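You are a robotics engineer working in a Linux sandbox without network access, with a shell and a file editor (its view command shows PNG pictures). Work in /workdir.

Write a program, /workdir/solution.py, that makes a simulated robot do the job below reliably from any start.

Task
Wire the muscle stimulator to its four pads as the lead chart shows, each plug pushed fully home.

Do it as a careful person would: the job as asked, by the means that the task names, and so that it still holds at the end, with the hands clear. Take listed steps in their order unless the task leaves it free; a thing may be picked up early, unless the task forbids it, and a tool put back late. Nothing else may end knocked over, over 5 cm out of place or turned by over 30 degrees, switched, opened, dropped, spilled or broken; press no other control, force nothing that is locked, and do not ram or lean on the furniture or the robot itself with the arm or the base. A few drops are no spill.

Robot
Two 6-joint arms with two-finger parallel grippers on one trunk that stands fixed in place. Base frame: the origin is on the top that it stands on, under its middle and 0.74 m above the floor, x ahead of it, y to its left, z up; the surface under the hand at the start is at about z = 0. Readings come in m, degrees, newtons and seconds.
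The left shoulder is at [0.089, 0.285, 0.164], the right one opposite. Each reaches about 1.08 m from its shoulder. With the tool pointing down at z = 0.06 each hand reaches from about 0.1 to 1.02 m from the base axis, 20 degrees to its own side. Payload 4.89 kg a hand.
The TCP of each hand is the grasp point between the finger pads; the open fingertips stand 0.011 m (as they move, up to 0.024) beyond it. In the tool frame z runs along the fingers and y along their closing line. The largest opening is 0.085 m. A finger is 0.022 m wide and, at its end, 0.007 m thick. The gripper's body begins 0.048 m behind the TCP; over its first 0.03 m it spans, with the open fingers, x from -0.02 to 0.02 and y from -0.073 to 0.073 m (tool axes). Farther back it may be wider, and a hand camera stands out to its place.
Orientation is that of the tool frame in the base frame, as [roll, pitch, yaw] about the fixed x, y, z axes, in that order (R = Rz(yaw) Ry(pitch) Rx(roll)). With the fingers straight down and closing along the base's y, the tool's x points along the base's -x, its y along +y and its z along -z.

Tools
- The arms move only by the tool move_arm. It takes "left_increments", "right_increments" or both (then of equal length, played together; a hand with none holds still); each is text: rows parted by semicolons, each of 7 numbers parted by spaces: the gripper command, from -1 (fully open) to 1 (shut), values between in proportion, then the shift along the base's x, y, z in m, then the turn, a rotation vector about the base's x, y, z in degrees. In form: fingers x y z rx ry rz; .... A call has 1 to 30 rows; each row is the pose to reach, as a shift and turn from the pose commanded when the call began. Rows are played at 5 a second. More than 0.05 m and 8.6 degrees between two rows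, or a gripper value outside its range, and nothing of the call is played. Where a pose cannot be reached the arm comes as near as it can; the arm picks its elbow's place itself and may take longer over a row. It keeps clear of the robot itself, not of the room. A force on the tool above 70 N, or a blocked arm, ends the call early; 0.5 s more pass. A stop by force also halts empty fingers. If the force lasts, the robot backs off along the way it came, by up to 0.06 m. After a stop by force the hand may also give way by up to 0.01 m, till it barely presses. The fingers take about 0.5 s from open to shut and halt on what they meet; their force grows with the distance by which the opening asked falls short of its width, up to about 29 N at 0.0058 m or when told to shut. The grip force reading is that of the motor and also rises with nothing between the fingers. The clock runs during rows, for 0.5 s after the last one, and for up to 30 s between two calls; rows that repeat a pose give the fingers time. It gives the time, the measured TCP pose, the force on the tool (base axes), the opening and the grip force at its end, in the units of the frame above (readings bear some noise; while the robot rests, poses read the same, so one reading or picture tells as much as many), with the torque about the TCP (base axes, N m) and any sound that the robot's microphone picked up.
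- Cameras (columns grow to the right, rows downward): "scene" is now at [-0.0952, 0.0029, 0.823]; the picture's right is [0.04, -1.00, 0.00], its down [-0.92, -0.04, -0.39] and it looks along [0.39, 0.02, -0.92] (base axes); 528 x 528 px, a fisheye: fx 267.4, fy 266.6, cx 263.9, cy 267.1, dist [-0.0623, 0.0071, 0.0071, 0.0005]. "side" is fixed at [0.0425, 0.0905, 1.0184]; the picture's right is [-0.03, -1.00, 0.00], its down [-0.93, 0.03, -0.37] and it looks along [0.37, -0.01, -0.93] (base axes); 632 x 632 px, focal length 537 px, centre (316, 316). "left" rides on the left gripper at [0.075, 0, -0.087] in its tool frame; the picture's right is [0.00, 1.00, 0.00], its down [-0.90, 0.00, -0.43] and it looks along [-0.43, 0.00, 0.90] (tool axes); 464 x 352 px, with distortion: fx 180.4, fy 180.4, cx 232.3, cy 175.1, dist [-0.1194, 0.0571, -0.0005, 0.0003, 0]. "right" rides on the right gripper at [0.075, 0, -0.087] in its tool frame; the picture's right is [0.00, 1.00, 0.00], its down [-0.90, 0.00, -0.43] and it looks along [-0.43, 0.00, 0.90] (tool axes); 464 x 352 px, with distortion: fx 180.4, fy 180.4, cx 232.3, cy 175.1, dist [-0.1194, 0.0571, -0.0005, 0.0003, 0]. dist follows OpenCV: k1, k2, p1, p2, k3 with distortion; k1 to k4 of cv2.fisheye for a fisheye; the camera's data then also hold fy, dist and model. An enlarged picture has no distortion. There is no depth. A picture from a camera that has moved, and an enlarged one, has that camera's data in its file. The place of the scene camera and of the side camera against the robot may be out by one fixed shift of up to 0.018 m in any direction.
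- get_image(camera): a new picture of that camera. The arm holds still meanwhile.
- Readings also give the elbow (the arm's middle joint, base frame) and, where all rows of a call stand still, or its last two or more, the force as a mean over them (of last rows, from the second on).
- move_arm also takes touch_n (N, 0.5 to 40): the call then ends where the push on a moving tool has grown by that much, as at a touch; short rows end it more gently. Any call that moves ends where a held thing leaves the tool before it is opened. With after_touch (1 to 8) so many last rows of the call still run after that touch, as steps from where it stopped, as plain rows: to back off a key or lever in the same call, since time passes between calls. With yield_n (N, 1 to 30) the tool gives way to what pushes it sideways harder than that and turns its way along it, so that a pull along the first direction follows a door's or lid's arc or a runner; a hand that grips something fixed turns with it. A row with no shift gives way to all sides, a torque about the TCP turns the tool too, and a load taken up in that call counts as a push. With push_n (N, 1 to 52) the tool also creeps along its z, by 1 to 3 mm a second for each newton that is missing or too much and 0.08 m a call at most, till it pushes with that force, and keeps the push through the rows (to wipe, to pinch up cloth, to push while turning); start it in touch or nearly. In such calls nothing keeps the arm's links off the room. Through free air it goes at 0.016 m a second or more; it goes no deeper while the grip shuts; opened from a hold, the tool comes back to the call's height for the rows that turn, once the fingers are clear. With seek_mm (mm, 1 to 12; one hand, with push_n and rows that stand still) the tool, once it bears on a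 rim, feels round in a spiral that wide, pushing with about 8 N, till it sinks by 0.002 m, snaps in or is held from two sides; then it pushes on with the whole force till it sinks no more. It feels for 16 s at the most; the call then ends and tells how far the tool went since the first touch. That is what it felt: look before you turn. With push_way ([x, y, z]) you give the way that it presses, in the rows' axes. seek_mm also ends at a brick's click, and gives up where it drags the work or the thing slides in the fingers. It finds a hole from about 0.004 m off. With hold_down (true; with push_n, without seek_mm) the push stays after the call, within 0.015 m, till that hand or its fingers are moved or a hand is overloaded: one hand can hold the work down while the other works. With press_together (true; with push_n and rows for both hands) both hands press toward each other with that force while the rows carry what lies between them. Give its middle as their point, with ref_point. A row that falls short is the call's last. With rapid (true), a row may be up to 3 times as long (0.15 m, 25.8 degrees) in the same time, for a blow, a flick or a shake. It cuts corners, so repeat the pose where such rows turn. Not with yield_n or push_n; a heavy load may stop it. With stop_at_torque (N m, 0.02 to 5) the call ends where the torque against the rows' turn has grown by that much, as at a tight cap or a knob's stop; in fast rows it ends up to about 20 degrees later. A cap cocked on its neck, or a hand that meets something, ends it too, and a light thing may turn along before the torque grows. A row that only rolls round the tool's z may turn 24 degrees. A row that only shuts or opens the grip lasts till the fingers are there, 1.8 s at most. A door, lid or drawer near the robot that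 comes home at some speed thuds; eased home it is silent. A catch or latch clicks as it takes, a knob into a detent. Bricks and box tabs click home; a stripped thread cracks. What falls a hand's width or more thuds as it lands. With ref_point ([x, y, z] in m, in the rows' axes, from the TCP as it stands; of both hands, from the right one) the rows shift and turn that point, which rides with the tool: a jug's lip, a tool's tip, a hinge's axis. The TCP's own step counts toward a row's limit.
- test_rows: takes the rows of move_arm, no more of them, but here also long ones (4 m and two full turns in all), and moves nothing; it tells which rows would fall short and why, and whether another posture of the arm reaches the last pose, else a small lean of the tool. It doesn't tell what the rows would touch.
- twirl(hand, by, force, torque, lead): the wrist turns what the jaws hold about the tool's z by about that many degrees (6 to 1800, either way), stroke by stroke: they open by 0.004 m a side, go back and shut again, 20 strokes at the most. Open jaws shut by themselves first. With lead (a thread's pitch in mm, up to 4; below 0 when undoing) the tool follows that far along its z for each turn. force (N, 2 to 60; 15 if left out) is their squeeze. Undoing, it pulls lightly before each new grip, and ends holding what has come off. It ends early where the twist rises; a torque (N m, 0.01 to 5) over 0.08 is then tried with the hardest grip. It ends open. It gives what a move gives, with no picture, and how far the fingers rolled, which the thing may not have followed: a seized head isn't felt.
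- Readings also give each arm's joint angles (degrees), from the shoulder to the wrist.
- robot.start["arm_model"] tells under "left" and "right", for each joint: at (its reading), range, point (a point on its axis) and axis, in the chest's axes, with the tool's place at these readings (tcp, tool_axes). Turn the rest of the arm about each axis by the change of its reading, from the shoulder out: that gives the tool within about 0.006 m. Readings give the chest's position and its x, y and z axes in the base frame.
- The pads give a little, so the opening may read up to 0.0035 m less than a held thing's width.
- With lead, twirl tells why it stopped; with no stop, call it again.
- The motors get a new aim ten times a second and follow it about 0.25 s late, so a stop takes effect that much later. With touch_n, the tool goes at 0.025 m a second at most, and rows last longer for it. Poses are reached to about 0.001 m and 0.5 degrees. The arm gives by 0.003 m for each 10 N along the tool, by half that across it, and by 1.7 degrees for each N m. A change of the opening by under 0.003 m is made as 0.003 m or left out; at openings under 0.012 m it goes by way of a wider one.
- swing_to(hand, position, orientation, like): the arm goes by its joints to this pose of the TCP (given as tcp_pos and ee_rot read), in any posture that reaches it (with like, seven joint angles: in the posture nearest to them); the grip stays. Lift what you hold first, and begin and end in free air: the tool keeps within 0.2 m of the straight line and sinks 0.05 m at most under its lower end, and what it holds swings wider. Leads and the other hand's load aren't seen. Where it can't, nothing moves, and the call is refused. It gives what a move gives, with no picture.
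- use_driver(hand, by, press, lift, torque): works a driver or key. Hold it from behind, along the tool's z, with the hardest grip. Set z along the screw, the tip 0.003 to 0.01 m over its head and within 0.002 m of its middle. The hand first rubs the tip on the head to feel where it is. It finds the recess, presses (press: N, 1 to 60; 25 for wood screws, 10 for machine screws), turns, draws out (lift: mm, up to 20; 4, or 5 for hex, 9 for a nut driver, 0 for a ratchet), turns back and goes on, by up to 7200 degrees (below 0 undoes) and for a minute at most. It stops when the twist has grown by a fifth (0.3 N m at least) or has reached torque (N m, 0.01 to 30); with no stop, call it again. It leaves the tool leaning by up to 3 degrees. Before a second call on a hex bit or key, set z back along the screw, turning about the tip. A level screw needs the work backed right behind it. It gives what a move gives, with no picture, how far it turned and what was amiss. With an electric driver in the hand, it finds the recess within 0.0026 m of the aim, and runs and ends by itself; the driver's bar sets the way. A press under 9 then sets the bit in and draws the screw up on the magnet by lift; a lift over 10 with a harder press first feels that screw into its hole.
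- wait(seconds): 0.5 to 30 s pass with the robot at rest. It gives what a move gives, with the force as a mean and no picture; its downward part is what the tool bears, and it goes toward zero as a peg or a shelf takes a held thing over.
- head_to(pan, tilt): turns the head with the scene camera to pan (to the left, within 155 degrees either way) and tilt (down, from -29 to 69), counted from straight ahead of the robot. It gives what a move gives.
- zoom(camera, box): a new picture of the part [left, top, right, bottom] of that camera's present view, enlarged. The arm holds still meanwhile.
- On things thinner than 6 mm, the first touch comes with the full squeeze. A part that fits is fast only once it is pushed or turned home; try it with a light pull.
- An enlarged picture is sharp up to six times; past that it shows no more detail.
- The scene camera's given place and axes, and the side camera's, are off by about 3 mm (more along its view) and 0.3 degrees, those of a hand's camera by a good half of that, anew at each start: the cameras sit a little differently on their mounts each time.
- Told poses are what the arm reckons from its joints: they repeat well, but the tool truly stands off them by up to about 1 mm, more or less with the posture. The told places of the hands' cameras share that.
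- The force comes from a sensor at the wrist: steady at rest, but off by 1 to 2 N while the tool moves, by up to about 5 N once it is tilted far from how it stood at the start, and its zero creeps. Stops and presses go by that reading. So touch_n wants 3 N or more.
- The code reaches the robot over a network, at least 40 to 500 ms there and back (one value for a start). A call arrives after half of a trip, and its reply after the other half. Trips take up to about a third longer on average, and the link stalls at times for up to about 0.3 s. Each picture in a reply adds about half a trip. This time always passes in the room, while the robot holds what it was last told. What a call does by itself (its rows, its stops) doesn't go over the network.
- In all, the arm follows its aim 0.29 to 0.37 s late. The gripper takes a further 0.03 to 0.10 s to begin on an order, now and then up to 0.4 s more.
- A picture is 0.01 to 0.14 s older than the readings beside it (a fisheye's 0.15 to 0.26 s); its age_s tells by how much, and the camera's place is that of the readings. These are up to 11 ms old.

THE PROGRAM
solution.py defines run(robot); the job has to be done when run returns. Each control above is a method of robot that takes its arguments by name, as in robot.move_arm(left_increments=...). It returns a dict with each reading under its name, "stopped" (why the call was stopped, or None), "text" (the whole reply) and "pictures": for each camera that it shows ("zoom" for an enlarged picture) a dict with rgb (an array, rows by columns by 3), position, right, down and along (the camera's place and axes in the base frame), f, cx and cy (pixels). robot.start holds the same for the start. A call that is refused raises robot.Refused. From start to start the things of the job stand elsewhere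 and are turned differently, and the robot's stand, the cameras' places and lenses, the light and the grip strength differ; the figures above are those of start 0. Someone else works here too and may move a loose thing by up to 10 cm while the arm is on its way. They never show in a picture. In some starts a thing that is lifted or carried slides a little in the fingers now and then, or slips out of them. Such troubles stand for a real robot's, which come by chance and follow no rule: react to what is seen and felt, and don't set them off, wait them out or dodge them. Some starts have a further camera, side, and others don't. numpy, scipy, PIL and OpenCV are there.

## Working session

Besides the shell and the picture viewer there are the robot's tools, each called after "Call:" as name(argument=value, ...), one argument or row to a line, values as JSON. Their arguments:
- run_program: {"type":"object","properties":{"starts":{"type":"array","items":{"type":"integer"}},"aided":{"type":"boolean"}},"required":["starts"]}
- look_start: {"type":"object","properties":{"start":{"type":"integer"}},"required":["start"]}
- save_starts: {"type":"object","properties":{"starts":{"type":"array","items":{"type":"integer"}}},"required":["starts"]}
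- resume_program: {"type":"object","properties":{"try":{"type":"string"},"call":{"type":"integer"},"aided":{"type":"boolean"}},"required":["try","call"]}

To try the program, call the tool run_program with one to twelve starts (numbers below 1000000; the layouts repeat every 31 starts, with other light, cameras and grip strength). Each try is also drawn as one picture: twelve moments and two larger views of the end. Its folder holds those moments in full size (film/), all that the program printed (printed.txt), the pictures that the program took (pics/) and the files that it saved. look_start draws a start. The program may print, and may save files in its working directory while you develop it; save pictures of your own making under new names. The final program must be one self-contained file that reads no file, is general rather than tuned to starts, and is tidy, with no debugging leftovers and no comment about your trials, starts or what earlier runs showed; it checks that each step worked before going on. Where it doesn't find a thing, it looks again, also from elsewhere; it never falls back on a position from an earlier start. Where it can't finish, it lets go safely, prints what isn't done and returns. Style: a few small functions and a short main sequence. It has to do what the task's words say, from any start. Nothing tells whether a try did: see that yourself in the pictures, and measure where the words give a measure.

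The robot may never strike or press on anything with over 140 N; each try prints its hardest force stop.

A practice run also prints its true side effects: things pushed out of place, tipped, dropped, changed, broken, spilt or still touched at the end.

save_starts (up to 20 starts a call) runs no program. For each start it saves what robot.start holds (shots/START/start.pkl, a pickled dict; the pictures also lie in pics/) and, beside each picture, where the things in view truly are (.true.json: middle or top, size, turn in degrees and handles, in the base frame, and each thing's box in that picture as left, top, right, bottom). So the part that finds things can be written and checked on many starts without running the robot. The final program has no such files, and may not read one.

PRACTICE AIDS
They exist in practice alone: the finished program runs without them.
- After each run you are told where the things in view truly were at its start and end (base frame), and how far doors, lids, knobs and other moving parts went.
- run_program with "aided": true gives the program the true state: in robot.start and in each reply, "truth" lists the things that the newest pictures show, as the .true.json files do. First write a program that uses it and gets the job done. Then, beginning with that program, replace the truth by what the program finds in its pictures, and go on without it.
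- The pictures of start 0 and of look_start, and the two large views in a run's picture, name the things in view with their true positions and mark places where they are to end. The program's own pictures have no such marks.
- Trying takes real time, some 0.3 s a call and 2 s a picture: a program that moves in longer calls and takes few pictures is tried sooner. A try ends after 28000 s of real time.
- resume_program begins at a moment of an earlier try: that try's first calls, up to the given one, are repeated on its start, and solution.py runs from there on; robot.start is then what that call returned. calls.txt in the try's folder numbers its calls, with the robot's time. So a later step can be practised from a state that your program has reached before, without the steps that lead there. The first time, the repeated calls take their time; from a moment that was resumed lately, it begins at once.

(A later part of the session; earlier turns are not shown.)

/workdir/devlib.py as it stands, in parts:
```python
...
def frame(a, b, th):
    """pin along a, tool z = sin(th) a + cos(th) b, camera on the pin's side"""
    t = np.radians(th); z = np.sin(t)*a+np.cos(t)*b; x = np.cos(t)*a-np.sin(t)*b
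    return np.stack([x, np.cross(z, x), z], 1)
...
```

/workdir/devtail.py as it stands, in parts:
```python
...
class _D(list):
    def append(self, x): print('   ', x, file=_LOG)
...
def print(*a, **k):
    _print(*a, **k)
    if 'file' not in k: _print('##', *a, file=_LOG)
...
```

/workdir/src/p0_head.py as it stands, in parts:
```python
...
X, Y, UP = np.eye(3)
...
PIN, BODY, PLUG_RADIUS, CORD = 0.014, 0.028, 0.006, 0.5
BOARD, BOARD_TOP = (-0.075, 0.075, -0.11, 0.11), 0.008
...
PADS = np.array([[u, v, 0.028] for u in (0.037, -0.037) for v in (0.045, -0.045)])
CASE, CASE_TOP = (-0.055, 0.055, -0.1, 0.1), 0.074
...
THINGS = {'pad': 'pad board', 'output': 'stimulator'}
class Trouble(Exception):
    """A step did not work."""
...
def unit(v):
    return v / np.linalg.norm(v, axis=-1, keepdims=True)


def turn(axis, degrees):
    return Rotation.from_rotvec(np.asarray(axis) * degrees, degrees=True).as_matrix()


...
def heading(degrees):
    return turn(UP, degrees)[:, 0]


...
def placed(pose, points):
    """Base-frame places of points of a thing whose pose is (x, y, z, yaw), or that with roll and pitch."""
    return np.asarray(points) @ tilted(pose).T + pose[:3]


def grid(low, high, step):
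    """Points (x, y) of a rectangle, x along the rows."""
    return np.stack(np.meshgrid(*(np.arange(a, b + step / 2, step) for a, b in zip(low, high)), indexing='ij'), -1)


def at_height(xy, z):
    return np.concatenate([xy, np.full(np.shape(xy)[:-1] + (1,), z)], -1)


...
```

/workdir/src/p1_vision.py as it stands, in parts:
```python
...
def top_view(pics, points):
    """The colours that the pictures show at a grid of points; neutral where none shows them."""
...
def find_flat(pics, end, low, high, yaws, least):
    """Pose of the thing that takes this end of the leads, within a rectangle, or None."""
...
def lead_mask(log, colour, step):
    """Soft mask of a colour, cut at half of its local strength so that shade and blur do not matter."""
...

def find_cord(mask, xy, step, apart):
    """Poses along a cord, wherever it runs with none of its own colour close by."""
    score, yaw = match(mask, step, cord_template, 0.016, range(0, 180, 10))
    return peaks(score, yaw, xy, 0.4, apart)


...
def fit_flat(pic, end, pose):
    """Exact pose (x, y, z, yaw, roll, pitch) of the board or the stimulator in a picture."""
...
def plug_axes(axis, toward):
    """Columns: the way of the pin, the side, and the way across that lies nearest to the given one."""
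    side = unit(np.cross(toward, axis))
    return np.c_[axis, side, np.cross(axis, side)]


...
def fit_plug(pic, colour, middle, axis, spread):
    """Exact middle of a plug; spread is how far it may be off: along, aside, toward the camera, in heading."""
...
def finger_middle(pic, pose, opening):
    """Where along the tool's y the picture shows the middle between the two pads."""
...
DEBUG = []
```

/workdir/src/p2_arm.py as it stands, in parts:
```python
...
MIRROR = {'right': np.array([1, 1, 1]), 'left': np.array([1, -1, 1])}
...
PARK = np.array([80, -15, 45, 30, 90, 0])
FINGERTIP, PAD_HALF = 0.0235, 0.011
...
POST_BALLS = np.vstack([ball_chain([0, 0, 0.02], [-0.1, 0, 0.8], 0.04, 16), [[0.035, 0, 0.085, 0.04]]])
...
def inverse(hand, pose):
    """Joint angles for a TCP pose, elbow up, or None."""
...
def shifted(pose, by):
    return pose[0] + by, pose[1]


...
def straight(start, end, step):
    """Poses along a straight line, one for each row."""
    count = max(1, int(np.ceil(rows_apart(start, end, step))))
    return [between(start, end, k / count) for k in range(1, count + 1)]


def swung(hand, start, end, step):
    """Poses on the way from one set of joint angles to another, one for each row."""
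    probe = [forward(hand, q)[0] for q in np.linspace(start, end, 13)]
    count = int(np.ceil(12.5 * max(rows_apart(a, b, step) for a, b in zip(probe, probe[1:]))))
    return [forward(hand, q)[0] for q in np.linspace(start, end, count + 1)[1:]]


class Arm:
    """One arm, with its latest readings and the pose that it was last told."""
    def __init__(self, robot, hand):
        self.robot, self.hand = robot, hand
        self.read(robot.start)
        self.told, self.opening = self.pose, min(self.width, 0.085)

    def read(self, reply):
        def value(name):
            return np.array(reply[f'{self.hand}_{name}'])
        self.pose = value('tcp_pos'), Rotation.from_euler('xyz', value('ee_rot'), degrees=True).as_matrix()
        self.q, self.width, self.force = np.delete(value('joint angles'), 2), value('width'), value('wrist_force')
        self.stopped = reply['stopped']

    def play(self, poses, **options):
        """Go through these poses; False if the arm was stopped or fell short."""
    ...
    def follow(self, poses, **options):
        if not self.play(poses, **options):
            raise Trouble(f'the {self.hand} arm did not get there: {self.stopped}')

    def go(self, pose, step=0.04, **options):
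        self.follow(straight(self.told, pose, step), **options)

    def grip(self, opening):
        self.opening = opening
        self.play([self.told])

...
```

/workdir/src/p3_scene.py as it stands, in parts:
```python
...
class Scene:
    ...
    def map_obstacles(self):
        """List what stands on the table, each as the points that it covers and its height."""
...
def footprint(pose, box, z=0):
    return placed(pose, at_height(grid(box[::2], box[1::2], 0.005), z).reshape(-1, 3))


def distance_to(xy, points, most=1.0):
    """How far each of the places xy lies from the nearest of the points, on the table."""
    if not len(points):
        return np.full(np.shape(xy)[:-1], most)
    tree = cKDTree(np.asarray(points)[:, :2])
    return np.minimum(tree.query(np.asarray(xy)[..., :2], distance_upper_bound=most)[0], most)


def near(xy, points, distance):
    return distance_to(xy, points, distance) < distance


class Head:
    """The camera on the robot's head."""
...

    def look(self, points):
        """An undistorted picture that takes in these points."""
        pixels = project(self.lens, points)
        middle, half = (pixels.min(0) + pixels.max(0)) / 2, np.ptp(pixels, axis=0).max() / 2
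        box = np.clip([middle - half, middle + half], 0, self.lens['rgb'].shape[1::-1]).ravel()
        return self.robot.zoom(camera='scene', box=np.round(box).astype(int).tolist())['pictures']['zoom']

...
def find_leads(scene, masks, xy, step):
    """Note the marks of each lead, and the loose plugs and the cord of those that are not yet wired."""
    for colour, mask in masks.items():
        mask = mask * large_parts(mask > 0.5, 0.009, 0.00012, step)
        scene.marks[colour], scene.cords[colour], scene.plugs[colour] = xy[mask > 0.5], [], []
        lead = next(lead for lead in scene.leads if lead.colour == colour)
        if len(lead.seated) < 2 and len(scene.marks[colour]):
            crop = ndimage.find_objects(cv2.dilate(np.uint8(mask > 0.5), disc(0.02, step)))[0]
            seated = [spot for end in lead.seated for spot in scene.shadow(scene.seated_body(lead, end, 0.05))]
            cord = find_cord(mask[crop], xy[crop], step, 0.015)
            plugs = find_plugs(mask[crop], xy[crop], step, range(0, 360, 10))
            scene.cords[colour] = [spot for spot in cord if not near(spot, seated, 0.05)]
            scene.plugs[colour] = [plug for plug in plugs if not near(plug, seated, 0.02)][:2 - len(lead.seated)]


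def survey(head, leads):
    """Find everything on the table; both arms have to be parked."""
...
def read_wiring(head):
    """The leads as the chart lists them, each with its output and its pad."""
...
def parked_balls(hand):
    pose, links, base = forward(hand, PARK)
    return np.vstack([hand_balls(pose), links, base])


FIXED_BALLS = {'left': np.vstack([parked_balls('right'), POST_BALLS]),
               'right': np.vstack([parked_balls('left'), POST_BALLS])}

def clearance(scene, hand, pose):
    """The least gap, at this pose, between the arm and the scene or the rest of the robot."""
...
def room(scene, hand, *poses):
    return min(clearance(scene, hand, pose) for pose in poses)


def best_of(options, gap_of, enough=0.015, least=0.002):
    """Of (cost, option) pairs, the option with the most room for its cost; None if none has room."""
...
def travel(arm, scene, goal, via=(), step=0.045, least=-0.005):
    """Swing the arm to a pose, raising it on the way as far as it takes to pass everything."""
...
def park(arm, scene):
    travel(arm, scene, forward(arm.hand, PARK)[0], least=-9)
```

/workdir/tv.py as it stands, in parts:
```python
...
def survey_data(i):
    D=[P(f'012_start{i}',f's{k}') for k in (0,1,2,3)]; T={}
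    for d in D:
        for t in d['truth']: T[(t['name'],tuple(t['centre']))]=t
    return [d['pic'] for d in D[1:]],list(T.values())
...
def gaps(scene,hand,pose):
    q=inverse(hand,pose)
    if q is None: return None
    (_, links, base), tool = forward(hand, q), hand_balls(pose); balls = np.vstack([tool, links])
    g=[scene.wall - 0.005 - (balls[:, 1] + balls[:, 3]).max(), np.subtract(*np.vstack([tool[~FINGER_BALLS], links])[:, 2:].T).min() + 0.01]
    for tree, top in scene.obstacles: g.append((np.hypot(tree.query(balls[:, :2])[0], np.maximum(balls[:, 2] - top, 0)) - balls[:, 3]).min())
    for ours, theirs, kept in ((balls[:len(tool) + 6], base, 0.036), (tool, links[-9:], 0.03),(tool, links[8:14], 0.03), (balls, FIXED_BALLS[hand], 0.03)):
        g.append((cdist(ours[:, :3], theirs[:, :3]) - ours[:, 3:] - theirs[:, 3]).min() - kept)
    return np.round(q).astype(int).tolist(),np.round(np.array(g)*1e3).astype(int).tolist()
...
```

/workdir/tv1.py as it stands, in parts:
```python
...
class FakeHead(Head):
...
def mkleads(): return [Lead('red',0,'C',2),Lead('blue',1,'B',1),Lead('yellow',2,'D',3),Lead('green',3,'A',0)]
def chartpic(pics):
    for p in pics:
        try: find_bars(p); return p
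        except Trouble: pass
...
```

```bash
cd /workdir; cat > src/p4_plugs.py <<'E'
# ---------------------------------------------------------------- taking a plug

GAPE = 0.026
LEANS = {'pad': (48, 42, 55, 36), 'output': (7, 14, 22, 4)}


def tool_axes(way, across, lean):
    """Tool axes with the fingers leaning from 'across' toward 'way', and the camera on that side."""
    way, side, across = plug_axes(way, across).T
    z = np.sin(np.radians(lean)) * way + np.cos(np.radians(lean)) * across
    return np.c_[np.cross(side, z), side, z]


def grasp_pose(spot, lean, behind, height):
    """TCP pose with the pads' lowest corner at this height, this far behind a spot on the table."""
    R = tool_axes(heading(spot[3]), -UP, lean)
    corner = at_height(spot[:2], height) - behind * heading(spot[3])
    return corner - R @ [-PAD_HALF * np.sign(lean), 0, FINGERTIP], R


def plug_grasp(plug, lean):
    """TCP pose that takes a lying plug by the rear part of its body."""
    rise, slope = PLUG_RADIUS - 0.0004, np.radians(lean)
    ahead = min(rise / np.tan(slope), 2 * PAD_HALF * np.cos(slope))
    return grasp_pose(plug, lean, 0.006 + (ahead - rise * np.tan(slope)) / 2, 0.0004)


def planned_hold(lean):
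    """The middle and the axis, in the tool frame, of a plug taken with this lean."""
    p, R = plug_grasp(np.zeros(4), lean)
    return (PLUG_RADIUS * UP - p) @ R, X @ R


def in_base(pose, hold):
    return pose[0] + pose[1] @ hold[0], pose[1] @ hold[1]


def backed(pose, distance):
    return shifted(pose, -distance * pose[1][:, 2])


def grasp_room(scene, hand, colour, grasp, opening, own):
    """The least gap round the hand as it comes down on a lead, whose own half width is given."""
    gaps = [room(scene, hand, *(backed(grasp, distance) for distance in (0, 0.045, 0.09)))]
    for other, marks in scene.marks.items():
        x, y, z = ((at_height(marks, 0.003) - grasp[0]) @ grasp[1]).T
        apart = np.max([abs(x) - PAD_HALF, abs(y) - opening / 2 - 0.007, z - FINGERTIP], 0)
        gaps.append(0.004 + 3 * apart[(abs(y) > own) | (other != colour)].min(initial=1))
    return min(gaps)


def plug_room(scene, lead, plug, lean):
    return grasp_room(scene, 'right', lead.colour, plug_grasp(plug, lean), GAPE, 0.011)


def usable_leans(scene, lead, end):
    """The leans of the fingers with which this end can be put in, the best first."""
    leans = [lean for lean in LEANS[end] if choose_across(scene, lead, end, planned_hold(lean)) is not None]
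    if not leans:
        raise Trouble(f'the {lead.colour} lead\'s {end} is out of reach')
    return leans


def choose_plug(scene, lead, end):
    """(plug, lean) for this end, such that a loose second plug can be taken after it; or None."""
    plugs, hole = scene.plugs[lead.colour], scene.hole(lead, 'pad')[0]
    if not lead.seated and (len(plugs) < 2 or not near(np.array(plugs), [hole], 0.52).all()):
        return None
    leans, later = usable_leans(scene, lead, end), usable_leans(scene, lead, 'output')

    def gap(option):
        second = [other for other in plugs if other is not option[0]]
        return min([plug_room(scene, lead, *option)]
                   + [max(plug_room(scene, lead, other, lean) for lean in later) for other in second])
    return best_of([(0.002 * rank + distance_to(plug, [hole]) / 1000, (plug, lean))
                    for plug in plugs for rank, lean in enumerate(leans)], gap)


def sight(arm, colour, spot, z, finder):
    """Of the poses that the finder picks out in the hand camera's view, the one most like this spot."""
    step = 0.001
    xy = grid(spot[:2] - 0.06, spot[:2] + 0.06, step)
    view = top_view([arm.look(at_height(spot[:2], z), 2.2)], at_height(xy, z))
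    found = [other for other in finder(lead_mask(view, colour, step), xy, step, spot[3] + np.arange(-30, 31, 3))
             if near(other, [spot], 0.03)]
    if not found:
        raise Trouble(f'the {colour} lead is not where it was')
    return min(found, key=lambda other: np.linalg.norm(other[:2] - spot[:2]) + abs(other[3] - spot[3]) / 2000)


def come_down(arm, scene, grasp):
    """Lower the open fingers to a grasp on the table, feeling for anything beneath them."""
    if clearance(scene, arm.hand, grasp) < -0.012:
        raise Trouble('there is no room for the hand')
    arm.go(shifted(backed(grasp, 0.012), 0.01 * UP), 0.03)
    arm.play(straight(arm.told, grasp, 0.004), touch_n=6)
    if np.linalg.norm(arm.pose[0] - grasp[0]) > 0.0028:
        raise Trouble('something lies in the way of the fingers')


def pick_plug(arm, scene, colour, plug, lean):
    """Pick a plug off the table; gives its middle and axis in the tool frame."""
    arm.opening = GAPE
    travel(arm, scene, backed(plug_grasp(plug, lean), 0.09))
    plug = sight(arm, colour, plug, PLUG_RADIUS, find_plugs)
    come_down(arm, scene, plug_grasp(plug, lean))
    middle = at_height(plug[:2], PLUG_RADIUS)
    middle = fit_plug(arm.look(middle, 4.5), colour, middle, heading(plug[3]), (0.003, 0.003, 0.002, 5))
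    hold = (middle - arm.pose[0]) @ arm.pose[1] * [1, 0, 1], unit(np.cross(UP @ arm.pose[1], Y))
    DEBUG.append(('hold', *hold))
    arm.take()
    arm.go(shifted(arm.told, 0.08 * UP), 0.02)
    return check_hold(arm, colour, hold)


def check_hold(arm, colour, hold):
    """How the plug sits in the fingers now."""
    if not 0.009 < arm.width < 0.0135:
        raise Trouble(f'the {colour} plug is not in the fingers')
    pic = arm.look(in_base(arm.pose, hold)[0] + 0.003 * arm.pose[1] @ hold[1], 4.5)
    hold = hold[0] * [1, 0, 1] + finger_middle(pic, arm.pose, arm.width) * Y, hold[1]
    middle, axis = in_base(arm.pose, hold)
    slid = (fit_plug(pic, colour, middle, axis, (0.004, 0.001, 0.0002, 0.01)) - middle) @ axis
    return hold[0] + slid * hold[1], hold[1]


def let_go(arm, opening=GAPE):
    arm.grip(opening)
    arm.taken_at, clear = None, backed(arm.told, 0.04)
    arm.play(straight(arm.told, clear, 0.02) + straight(clear, shifted(clear, 0.06 * UP), 0.03))


# ---------------------------------------------------------------- plugging in

MISSES = ((0, 0), (0, 1.6), (0, -1.6)), ((0, 0.8), (0, 3.2), (0, -3.2)), ((1.4, 0), (-1.4, 0), (0, -0.8))


def entry_pose(hold, hole, way, across, depth):
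    """TCP pose that puts the held pin's tip this deep into a hole, with the fingers leaning to 'across'."""
    R = plug_axes(way, across) @ plug_axes(hold[1], UP).T
    return hole + (depth - PIN - BODY / 2) * way - R @ hold[0], R


def viewpoints(hold, end, hole, way, across):
    """Poses from which the hand camera takes in the whole thing, and from which it aims."""
    pose = entry_pose(hold, hole, way, across, 0)
    if end == 'pad':
        return shifted(pose, 0.13 * UP - 0.06 * across), shifted(pose, 0.04 * UP)
    return shifted(pose, 0.05 * way + 0.13 * UP), shifted(pose, 0.025 * way + 0.068 * UP)


def stretch(hand, pose):
    """The share of its length that the arm needs for a pose."""
    q = inverse(hand, pose)
    return 9 if q is None else np.cos(np.radians(q[2] / 2))


def choose_across(scene, lead, end, hold):
    """The way that the fingers lean to at the hole, or None if they have no room there."""
    hole, way = scene.hole(lead, end)
    if end == 'pad':
        options = [(abs(a - 90) / 30000, heading(a)) for a in range(-90, 270, 15)]
    else:
        options = [(abs(a) / 5000, turn(way, a) @ -UP) for a in range(-20, 51, 5)]

    def gap(across):
        poses = [entry_pose(hold, hole, way, across, depth) for depth in (-0.012, PIN - 0.004)]
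        poses += viewpoints(hold, end, hole, way, across)
        return min(room(scene, 'right', *poses), 0.015) - max(0, *(stretch('right', p) - 0.96 for p in poses)) / 3
    return best_of(options, gap, least=-0.008)


def carry(arm, scene, lead, end, hold):
    """Bring the held plug over its hole and find the thing again there; gives the way the fingers lean to."""
    for _ in range(3):
        across, via, before = choose_across(scene, lead, end, hold), [], scene.poses[end]
        if across is None:
            raise Trouble(f'there is no room to put the {lead.colour} plug in')
        goal = viewpoints(hold, end, *scene.hole(lead, end), across)[0]
        if lead.seated and np.linalg.norm(goal[0] - arm.told[0]) > 0.2:
            anchor = scene.hole(lead, *lead.seated)[0]
            tops = [(at_height(anchor[:2], z), goal[1]) for z in (0.38, 0.34, 0.3, 0.26, 0.22)]
            via = [top for top in tops if clearance(scene, arm.hand, top) > 0][:1]
        travel(arm, scene, goal, via, 0.035)
        pic = arm.look(placed(before, [0, 0, 0.04]), 1.25)
        pose = find_flat([pic], end, before[:2] - 0.12, before[:2] + 0.12, before[3] + np.arange(-30, 31, 3), 0.3)
        if pose is None:
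            raise Trouble(f'the {THINGS[end]} is not where it was')
        scene.poses[end] = pose
        scene.map_obstacles()
        if np.linalg.norm(pose[:2] - before[:2]) < 0.03 and abs(pose[3] - before[3]) < 10:
            scene.poses[end] = fit_flat(pic, end, pose)
            return across
    raise Trouble(f'the {THINGS[end]} does not keep still')


def depth_of(arm, hold, hole, way):
    middle, axis = in_base(arm.pose, hold)
    return (middle + (BODY / 2 + PIN) * axis - hole) @ way


def find_hole(arm, scene, lead, end, hold, across):
    """Aim by the hand camera and try the pin lightly at and round that aim, till it enters; gives the hold."""
    rise = 0.068 * UP * (end == 'output')
    for misses in MISSES:
        hole, way = scene.hole(lead, end)
        arm.go(viewpoints(hold, end, hole, way, across)[1], 0.03)
        middle = hole if end == 'pad' else placed(scene.poses[end], [0.01, 0, CASE_TOP])
        scene.poses[end] = fit_flat(arm.look(middle, 2 if end == 'pad' else 1.5), end, scene.poses[end])
        hold = check_hold(arm, lead.colour, hold)
        hole, way = scene.hole(lead, end)
        before = entry_pose(hold, hole, way, across, -0.012)
        lead_in = straight(arm.told, shifted(before, rise), 0.03) + straight(shifted(before, rise), before, 0.025)
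        for miss in misses:
            aim = hole + plug_axes(way, across)[:, 1:] @ miss / 1000
            arm.follow(lead_in + [entry_pose(hold, aim, way, across, -0.003)])
            arm.play(straight(arm.told, entry_pose(hold, aim, way, across, 0.006), 0.0016), touch_n=10)
            DEBUG.append(('peck', lead.colour, end, miss, round(float(depth_of(arm, hold, hole, way)) * 1e3, 1), hold))
            if depth_of(arm, hold, hole, way) > 0.0032:
                return hold
            lead_in = [entry_pose(hold, aim, way, across, -0.005)]
        arm.follow([before] + straight(before, shifted(before, rise), 0.025))
    raise Trouble(f'the {lead.colour} plug does not enter its hole')


def push_home(arm, scene, lead, end, hold):
    hole, way = scene.hole(lead, end)
    left = PIN - depth_of(arm, hold, hole, way)
    arm.play([shifted(arm.pose, (left + 0.005) * way)])
    DEBUG.append(('pushed', round(float(depth_of(arm, hold, hole, way)) * 1e3, 1), arm.force @ way))
    arm.play([arm.pose])
    DEBUG.append(('resid', (in_base(arm.pose, hold)[0] + BODY / 2 * in_base(arm.pose, hold)[1] - hole) @ plug_axes(way, arm.pose[1][:, 2]) * 1e3))


def wire_end(arm, scene, lead, end, plug, lean):
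    hold = pick_plug(arm, scene, lead.colour, plug, lean)
    across = carry(arm, scene, lead, end, hold)
    hold = find_hole(arm, scene, lead, end, hold, across)
    push_home(arm, scene, lead, end, hold)
    DEBUG.append(arm.look(in_base(arm.pose, hold)[0], 4.5)['f'])
    let_go(arm)
    lead.seated.add(end)


E
cat > src/p5_cords.py <<'E'
# ---------------------------------------------------------------- moving a lead by its cord

PINCH = 0.016


def choose_pinch(scene, lead):
    """(hand, spot, lean, length of cord to the nearest loose plug): mid-cord, or near the plug of a half-wired lead."""
    marks, plugs = scene.marks[lead.colour], scene.plugs[lead.colour]
    if not scene.cords[lead.colour]:
        raise Trouble(f'the {lead.colour} lead is not in view')
    if lead.seated:
        wanted, ends = 0.09, plugs or [marks[distance_to(marks, scene.hole(lead, *lead.seated)[:1]).argmax()]]
    else:
        wanted, ends = CORD / 2, plugs or [marks[marks[:, 0].argmin()]]
    options = []
    for spot, hand, flip, lean in product(scene.cords[lead.colour], MIRROR, (0, 180), (0, -20, 20)):
        hang = float(distance_to(spot, ends))
        cost = abs(hang - wanted) / 5 + abs(lean) / 8000 + 0.004 * (spot[1] * MIRROR[hand][1] > 0.15)
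        options.append((cost, (hand, spot + [0, 0, 0, flip], lean, min(hang, CORD / 2))))

    def gap(option):
        hand, spot, lean, _ = option
        grasp = grasp_pose(spot, lean, 0, 0)
        return min(grasp_room(scene, hand, lead.colour, grasp, PINCH, 0.006),
                   clearance(scene, hand, shifted(grasp, 0.35 * UP)))
    choice = best_of(options, gap)
    if choice is None:
        raise Trouble(f'there is no room to take the {lead.colour} lead')
    return choice


def landings(scene, lead, hang):
    """(cost, place) pairs: free places for the plugs of a lead whose cord is laid out along the place's heading."""
    hard = np.vstack([scene.clutter, POST_BALLS[[0, -1], :2]]
                     + [footprint(scene.poses[end], box)[:, :2] for end, box in (('pad', BOARD), ('output', CASE))])
    soft = np.vstack([marks for colour, marks in scene.marks.items() if colour != lead.colour])
    xy = grid((0.12, -0.34), (0.5, 0.3), 0.02).reshape(-1, 2)
    far = distance_to(xy, scene.hole(lead, 'pad')[:1])
    for yaw in range(-90, 91, 15):
        line = xy[:, None] + np.linspace(-0.035, hang + 0.02, 10)[:, None] * heading(yaw)[:2]
        gaps = [distance_to(line, points, 0.1) for points in (hard, soft)]
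        plugs, cord = np.minimum(*gaps)[:, :3].min(1), gaps[0].min(1)
        costs = (np.maximum(0.075 - plugs, 0) + np.maximum(0.05 - cord, 0) / 2 + np.maximum(far - 0.25, 0) / 10
                 + np.maximum(0.04 - gaps[1], 0).mean(1) / 3 + abs(yaw) / 30000)
        for k in np.flatnonzero((plugs > 0.035) & (cord > 0.015) & (far < 0.42)):
            yield costs[k], np.r_[xy[k], 0, yaw]


def plan_carry(scene, lead, hand, grasp, hang):
    """Poses that lift a pinched cord, carry it over everything and lay it out where its plugs can be taken."""
    height = hang + 0.17 if lead.seated else min(CORD - hang + 0.19, 0.52)
    top = next(pose for z in (height, height - 0.06, 0.35) if inverse(hand, pose := shifted(grasp, z * UP)) is not None)
    leans = {end: usable_leans(scene, lead, end) for end in THINGS if end not in lead.seated}
    anchors = [scene.hole(lead, end)[0] for end in lead.seated]

    def poses(option):
        place, side = option
        R, way = tool_axes(heading(place[3] + side), -UP, 0), heading(place[3])
        corners = [top, (at_height(place[:2], top[0][2]), R), (at_height(place[:2], hang + 0.05), R),
                   (at_height(place[:2], FINGERTIP + 0.006) + (hang + 0.04) * way, R)]
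        return [pose for a, b in zip(corners, corners[1:]) for pose in straight(a, b, 0.025)]

    def gap(option):
        plugs = [option[0] + [*side * heading(option[0][3] + 90), 180] for side in (-0.025, 0.025)]
        gaps = [max(room(scene, 'right', *(backed(plug_grasp(plug, lean), distance) for distance in (0, 0.09)))
                    for lean in leans[end]) for plug in plugs for end in leans]
        if min(gaps) < 0:
            return -1
        path = poses(option)
        slack = [CORD - hang - 0.04 - np.linalg.norm(pose[0] - anchor) for pose in path for anchor in anchors]
        return min(*gaps, room(scene, hand, *path[::-2]), *slack)
    options = sorted(landings(scene, lead, hang), key=lambda pair: pair[0])[:400]
    choice = best_of([(cost, (place, side)) for cost, place in options for side in (90, -90)], gap)
    if choice is None:
        raise Trouble(f'there is no free place for the {lead.colour} lead')
    DEBUG.append(('landing', choice))
    return top, poses(choice)


def move_lead(arms, scene, lead):
    """Carry a lead by its cord to where the right hand can take its plugs."""
    hand, spot, lean, hang = choose_pinch(scene, lead)
    DEBUG.append(('pinch', hand, spot, lean, hang))
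    top, path = plan_carry(scene, lead, hand, grasp_pose(spot, lean, 0, 0), hang)
    arm = arms[hand]
    arm.opening = PINCH
    travel(arm, scene, backed(grasp_pose(spot, lean, 0, 0), 0.09))
    spot = sight(arm, lead.colour, spot, 0.0015, lambda *view: find_cord(*view, 0.003))
    come_down(arm, scene, grasp_pose(spot, lean, 0, -0.001))
    arm.take()
    arm.go(shifted(arm.told, 0.05 * UP), 0.01, touch_n=12)
    DEBUG.append(arm.look(arm.pose[0] + 0.02 * arm.pose[1][:, 2], 3)['f'])
    arm.go(top, 0.02)
    DEBUG.append(arm.look()['f'])
    arm.follow(path)
    let_go(arm, PINCH)


E
cat > src/p6_main.py <<'E'
# ---------------------------------------------------------------- the job

def buried(scene, lead):
    """How much other leads lie over this one: where two cross, more shows of the upper."""
    own = scene.marks[lead.colour]
    return sum(near(marks, own, 0.004).sum() - near(own, marks, 0.004).sum() > 2
               for colour, marks in scene.marks.items() if colour != lead.colour)


def next_end(lead):
    return 'output' if 'pad' in lead.seated else 'pad'


def work(arms, scene, lead):
    """Seat the lead's next plug, or else move the lead to where that can be done."""
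    choice = choose_plug(scene, lead, next_end(lead)) if lead.setbacks % 3 < 2 else None
    DEBUG.append(('work', lead.colour, next_end(lead), choice))
    if choice:
        wire_end(arms['right'], scene, lead, next_end(lead), *choice)
    else:
        move_lead(arms, scene, lead)
        lead.setbacks += lead.setbacks % 3 == 2


def next_lead(scene):
    """A half-wired lead first, then one near the right hand that no other lies over."""
    def rank(lead):
        marks = scene.marks[lead.colour]
        left = not len(marks) or marks[:, 1].mean() > scene.poses['pad'][1] + 0.1
        return lead.setbacks // 3, not lead.seated, left, buried(scene, lead), -PADS[lead.pad][1]
    return min((lead for lead in scene.leads if len(lead.seated) < 2), key=rank, default=None)


def withdraw(arm, scene):
    """Put back what the hand holds, and park the arm."""
    if arm.taken_at is not None:
        with suppress(Trouble):
            arm.play(straight(arm.told, shifted(arm.told, 0.03 * UP), 0.02))
            travel(arm, scene, shifted(arm.taken_at, 0.04 * UP), step=0.03)
            arm.play(straight(arm.told, shifted(arm.taken_at, 0.003 * UP), 0.005), touch_n=6)
    if arm.taken_at is not None or arm.pose[0][2] < 0.07:
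        let_go(arm)
    if abs(arm.q - PARK).max() > 3:
        park(arm, scene)


def run(robot):
    arms, head = {hand: Arm(robot, hand) for hand in MIRROR}, Head(robot)
    for arm in arms.values():
        arm.opening = GAPE
        arm.follow(swung(arm.hand, arm.q, PARK, 0.045))
    head.aim(0)
    leads = read_wiring(head)
    for _ in range(DEV_STEPS):
        scene = survey(head, leads)
        DEBUG.append([head.look(footprint(scene.poses[end], box, 0.04))['f'] for end, box in (('pad', BOARD), ('output', (-0.12, 0.06, -0.11, 0.11))) if any(end in l.seated for l in leads)])
        lead = next_lead(scene)
        if lead is None:
            break
        try:
            work(arms, scene, lead)
        except Trouble as trouble:
            print(f'{lead.colour} lead: {trouble}')
            lead.setbacks += 1
        for arm in arms.values():
            withdraw(arm, scene)
    print([(lead.colour, lead.seated) for lead in leads])


DEV_STEPS = 14
E
python - <<'E'
s=open('/workdir/src/p1_vision.py').read()
s=s.replace('def find_cord(mask, xy, step, apart):','def find_cord(mask, xy, step, yaws, apart):').replace('0.016, range(0, 180, 10))','0.016, yaws)')
open('/workdir/src/p1_vision.py','w').write(s)
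s=open('/workdir/src/p3_scene.py').read()
s=s.replace('find_cord(mask[crop], xy[crop], step, 0.015)','find_cord(mask[crop], xy[crop], step, range(0, 180, 10), 0.015)')
s=s.replace('''(tool, links[8:14], 0.03), (balls, FIXED_BALLS[hand], 0.03)):''','''(tool, links[8:14], 0.03), (balls, OTHER_ARM[hand], 0.028), (balls, POST_BALLS, 0)):''')
s=s.replace('''FIXED_BALLS = {'left': np.vstack([parked_balls('right'), POST_BALLS]),
               'right': np.vstack([parked_balls('left'), POST_BALLS])}''','''OTHER_ARM = {'left': parked_balls('right'), 'right': parked_balls('left')}''')
open('/workdir/src/p3_scene.py','w').write(s)
s=open('/workdir/src/p2_arm.py').read()
s=s.replace('''        self.told, self.opening = self.pose, min(self.width, 0.085)
''','''        self.told, self.opening, self.taken_at = self.pose, min(self.width, 0.085), None
''')
s=s.replace('''    def look(self''','''    def take(self):
        self.taken_at = self.pose
        self.grip(0)

    def look(self''')
open('/workdir/src/p2_arm.py','w').write(s)
E
sed -i 's/(balls, FIXED_BALLS\[hand\], 0.03)/(balls, OTHER_ARM[hand], 0.028),(balls,POST_BALLS,0)/' tv.py
python - <<'E'
from tv import *
from tv1 import *
print(planned_hold(48), unit(np.cross(UP@plug_grasp(np.zeros(4),48)[1],Y)))
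for i in (0,1,2,3,4,5,6,8,9,10):
    pics,T=survey_data(i); ch=chartpic(pics)
    if ch is None: continue
    sc=survey(FakeHead(pics,ch),mkleads()); print(i,'first',next_lead(sc).colour,[buried(sc,l) for l in sc.leads])
    for l in sc.leads:
        t=time.time()
        try:
            c=choose_plug(sc,l,'pad')
            if c: print('  ',l.colour,'plug',(c[0][:2]*1e3).round(),c[1],usable_leans(sc,l,'output'),round(time.time()-t,1)); continue
            hand,spot,lean,hang=choose_pinch(sc,l); print('  ',l.colour,hand,(spot[:2]*1e3).round(),lean,round(hang,2),end=' ')
            for k in ('red','blue'):
                if l.colour not in ('red','blue'): sc.marks[k]=sc.marks[k][:0]
            plan_carry(sc,l,hand,grasp_pose(spot,lean,0,0),hang); d=DEBUG.pop()[1]; print('land',(d[0][:2]*1e3).round(),d[0][3],round(time.time()-t,1))
        except Trouble as e: print(e)
E
```

```text
(array([-0.,  0.,  0.]), array([0.7, 0. , 0.7])) [ 0.7 -0.   0.7]
0 first red [np.int64(0), np.int64(0), np.int64(0), np.int64(0)]
   red plug [ 210. -155.] 48 [7, 14, 22, 4] 0.2
   blue plug [ 242. -240.] 48 [7, 14, 22, 4] 0.2
   yellow plug [174. 367.] 36 [7, 14, 22, 4] 0.3
   green left [540. 463.] 0 0.24 land [ 160. -100.] 0.0 0.5
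1 first red [np.int64(0), np.int64(0), np.int64(0), np.int64(0)]
   red right [548.   9.] -20 0.25 land [120. 200.] -60.0 1.5
   blue plug [136. -80.] 42 [7, 14, 22, 4] 0.5
   yellow left [272. 660.] 0 0.1 land [120. -60.] 0.0 0.4
   green left [477. 547.] 0 0.24 land [360. -40.] 0.0 0.7
2 first red [np.int64(0), np.int64(0), np.int64(0), np.int64(0)]
   red plug [120. 153.] 48 [7, 4] 0.3
   blue plug [250.  -2.] 42 [7, 14, 4] 0.5
   yellow left [410. 717.] 0 0.13 land [120.  80.] 0.0 0.7
   green left [300. 654.] -20 0.11 land [240.  60.] -15.0 1.3
3 first red [np.int64(0), np.int64(0), np.int64(0), np.int64(0)]
   red plug [ 189. -236.] 42 [7, 14, 22, 4] 0.3
   blue right [ 574. -294.] 0 0.24 land [ 300. -140.] -15.0 0.7
   yellow left [446. 561.] -20 0.2 land [ 120. -160.] 0.0 0.6
   green left [340. 408.] 0 0.25 land [ 300. -120.] -15.0 1.2
4 first red [np.int64(0), np.int64(0), np.int64(0), np.int64(0)]
   red plug [314. 109.] 36 [7, 14, 22, 4] 0.4
   blue plug [123. -42.] 42 [7, 14, 22, 4] 0.4
   yellow left [351. 633.] 0 0.17 land [120. -60.] 0.0 0.4
   green left [448. 583.] 0 0.21 land [180.  20.] 0.0 0.8
5 first red [np.int64(0), np.int64(0), np.int64(0), np.int64(0)]
   red plug [280.   4.] 48 [7, 14, 4] 0.4
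   blue right [ 411. -143.] 0 0.25 land [500.  20.] 0.0 1.1
   yellow left [398. 651.] 0 0.24 land [120. -80.] 0.0 0.5
   green left [560. 586.] 0 0.24 land [240. -40.] 0.0 0.4
6 first red [np.int64(0), np.int64(0), np.int64(0), np.int64(0)]
the red lead's output is out of reach
   blue right [413. -39.] 0 0.24 land [400.  40.] 0.0 0.8
   yellow left [364. 802.] 0 0.21 land [160.  40.] 0.0 0.8
   green left [432. 624.] 0 0.23 land [240.  60.] 0.0 0.9
8 first red [np.int64(0), np.int64(0), np.int64(0), np.int64(0)]
   red plug [153.  94.] 42 [7, 14, 22, 4] 0.4
   blue right [ 612. -198.] 0 0.24 land [ 460. -120.] 0.0 0.8
   yellow left [528. 553.] 0 0.15 land [140. -60.] 0.0 0.4
   green left [435. 628.] -20 0.25 land [400. -40.] -15.0 1.4
9 first red [np.int64(0), np.int64(0), np.int64(0), np.int64(0)]
   red plug [ 225. -188.] 48 [7, 14, 22, 4] 0.2
   blue right [ 610. -276.] 0 0.23 land [ 420. -280.] -15.0 0.7
   yellow left [590. 543.] 20 0.25 land [ 220. -240.] 0.0 1.7
   green plug [173. 346.] 42 [7, 14, 22, 4] 0.3
10 first red [np.int64(0), np.int64(0), np.int64(0), np.int64(0)]
   red plug [ 366. -254.] 48 [7, 14, 22, 4] 0.2
   blue plug [ 327. -338.] 48 [7, 14, 22, 4] 0.2
   yellow left [489. 340.] 0 0.25 land [ 180. -200.] 0.0 1.2
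   green plug [126. 304.] 48 [7, 14, 22, 4] 0.3
```

```bash
cd /workdir; ls; cat build.sh; wc -l src/*; cat src/p0_head.py
```

```text
__pycache__
build.sh
cal.py
cal2.py
devlib.py
devtail.py
fitc.py
meas.py
mm.py
mont.py
pics
rect.py
runs
seg.py
shots
solution.py
src
start0
t1.py
t2.py
t3.py
t4.py
t5.py
tab.py
tv.py
tv1.py
v
vz.py
zz.py
#!/bin/bash
# build.sh [final | trialfile]
cd /workdir
if [ "$1" = final ]; then cat src/p[0-8]*.py | grep -v DEBUG | cat -s > /dev/null; python strip.py; else cat src/p[0-8]*.py $1 devtail.py > solution.py; fi
python -m py_compile solution.py
   79 src/p0_head.py
  329 src/p1_vision.py
  153 src/p2_arm.py
  265 src/p3_scene.py
  244 src/p4_plugs.py
   98 src/p5_cords.py
   70 src/p6_main.py
 1238 total
"""Wire the muscle stimulator to its four pads as the lead chart shows.

The head camera surveys the table and reads the chart. The right hand seats each lead's plugs,
first in the pad, then in the output, aiming with its own camera. A lead that it cannot take
where it lies is carried by its cord to a free place first. Lengths are in m, angles in degrees.
"""
from contextlib import suppress
from dataclasses import dataclass, field
from itertools import product

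import cv2
import numpy as np
from scipy import ndimage
from scipy.optimize import least_squares, linear_sum_assignment
from scipy.spatial import cKDTree
from scipy.spatial.distance import cdist
from scipy.spatial.transform import Rotation

X, Y, UP = np.eye(3)

HUES = {'red': -30, 'blue': 113, 'yellow': -80, 'green': -163}
CHROMA = {'red': 0.8, 'blue': 0.75, 'yellow': 0.9, 'green': 0.47}
GLYPHS = {'A': '01110 01110 01010 01010 11011 11111 11011', 'B': '11110 11011 11011 11110 11011 11011 11111',
          'C': '01110 11011 11010 11000 11000 11011 01110', 'D': '11110 11011 11011 11011 11011 11011 11110'}

PIN, BODY, PLUG_RADIUS, CORD = 0.014, 0.028, 0.006, 0.5
BOARD, BOARD_TOP = (-0.075, 0.075, -0.11, 0.11), 0.008
DISC_RADIUS, DISC_TOP, HOLE_RADIUS = 0.0289, 0.01, 0.0023
PADS = np.array([[u, v, 0.028] for u in (0.037, -0.037) for v in (0.045, -0.045)])
CASE, CASE_TOP = (-0.055, 0.055, -0.1, 0.1), 0.074
LABEL, DISPLAY = (-0.02, 0.0435, -0.0878, 0.0878), (-0.0136, 0.0152, -0.0002, 0.08)
SOCKETS = np.array([[-0.055, v, 0.036] for v in (0.066, 0.022, -0.022, -0.066)])
THINGS = {'pad': 'pad board', 'output': 'stimulator'}


class Trouble(Exception):
    """A step did not work."""


# ---------------------------------------------------------------- geometry

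def unit(v):
    return v / np.linalg.norm(v, axis=-1, keepdims=True)


def turn(axis, degrees):
    return Rotation.from_rotvec(np.asarray(axis) * degrees, degrees=True).as_matrix()


def angle_of(R):
    return np.degrees(np.arccos(np.clip((np.trace(R) - 1) / 2, -1, 1)))


def heading(degrees):
    return turn(UP, degrees)[:, 0]


def tilted(pose):
    return turn(UP, pose[3]) @ turn([*pose[4:], 0, 0, 0][:3], 1)


def placed(pose, points):
    """Base-frame places of points of a thing whose pose is (x, y, z, yaw), or that with roll and pitch."""
    return np.asarray(points) @ tilted(pose).T + pose[:3]


def grid(low, high, step):
    """Points (x, y) of a rectangle, x along the rows."""
    return np.stack(np.meshgrid(*(np.arange(a, b + step / 2, step) for a, b in zip(low, high)), indexing='ij'), -1)


def at_height(xy, z):
    return np.concatenate([xy, np.full(np.shape(xy)[:-1] + (1,), z)], -1)


def inside(u, v, box):
    return (u > box[0]) & (u < box[1]) & (v > box[2]) & (v < box[3])
```

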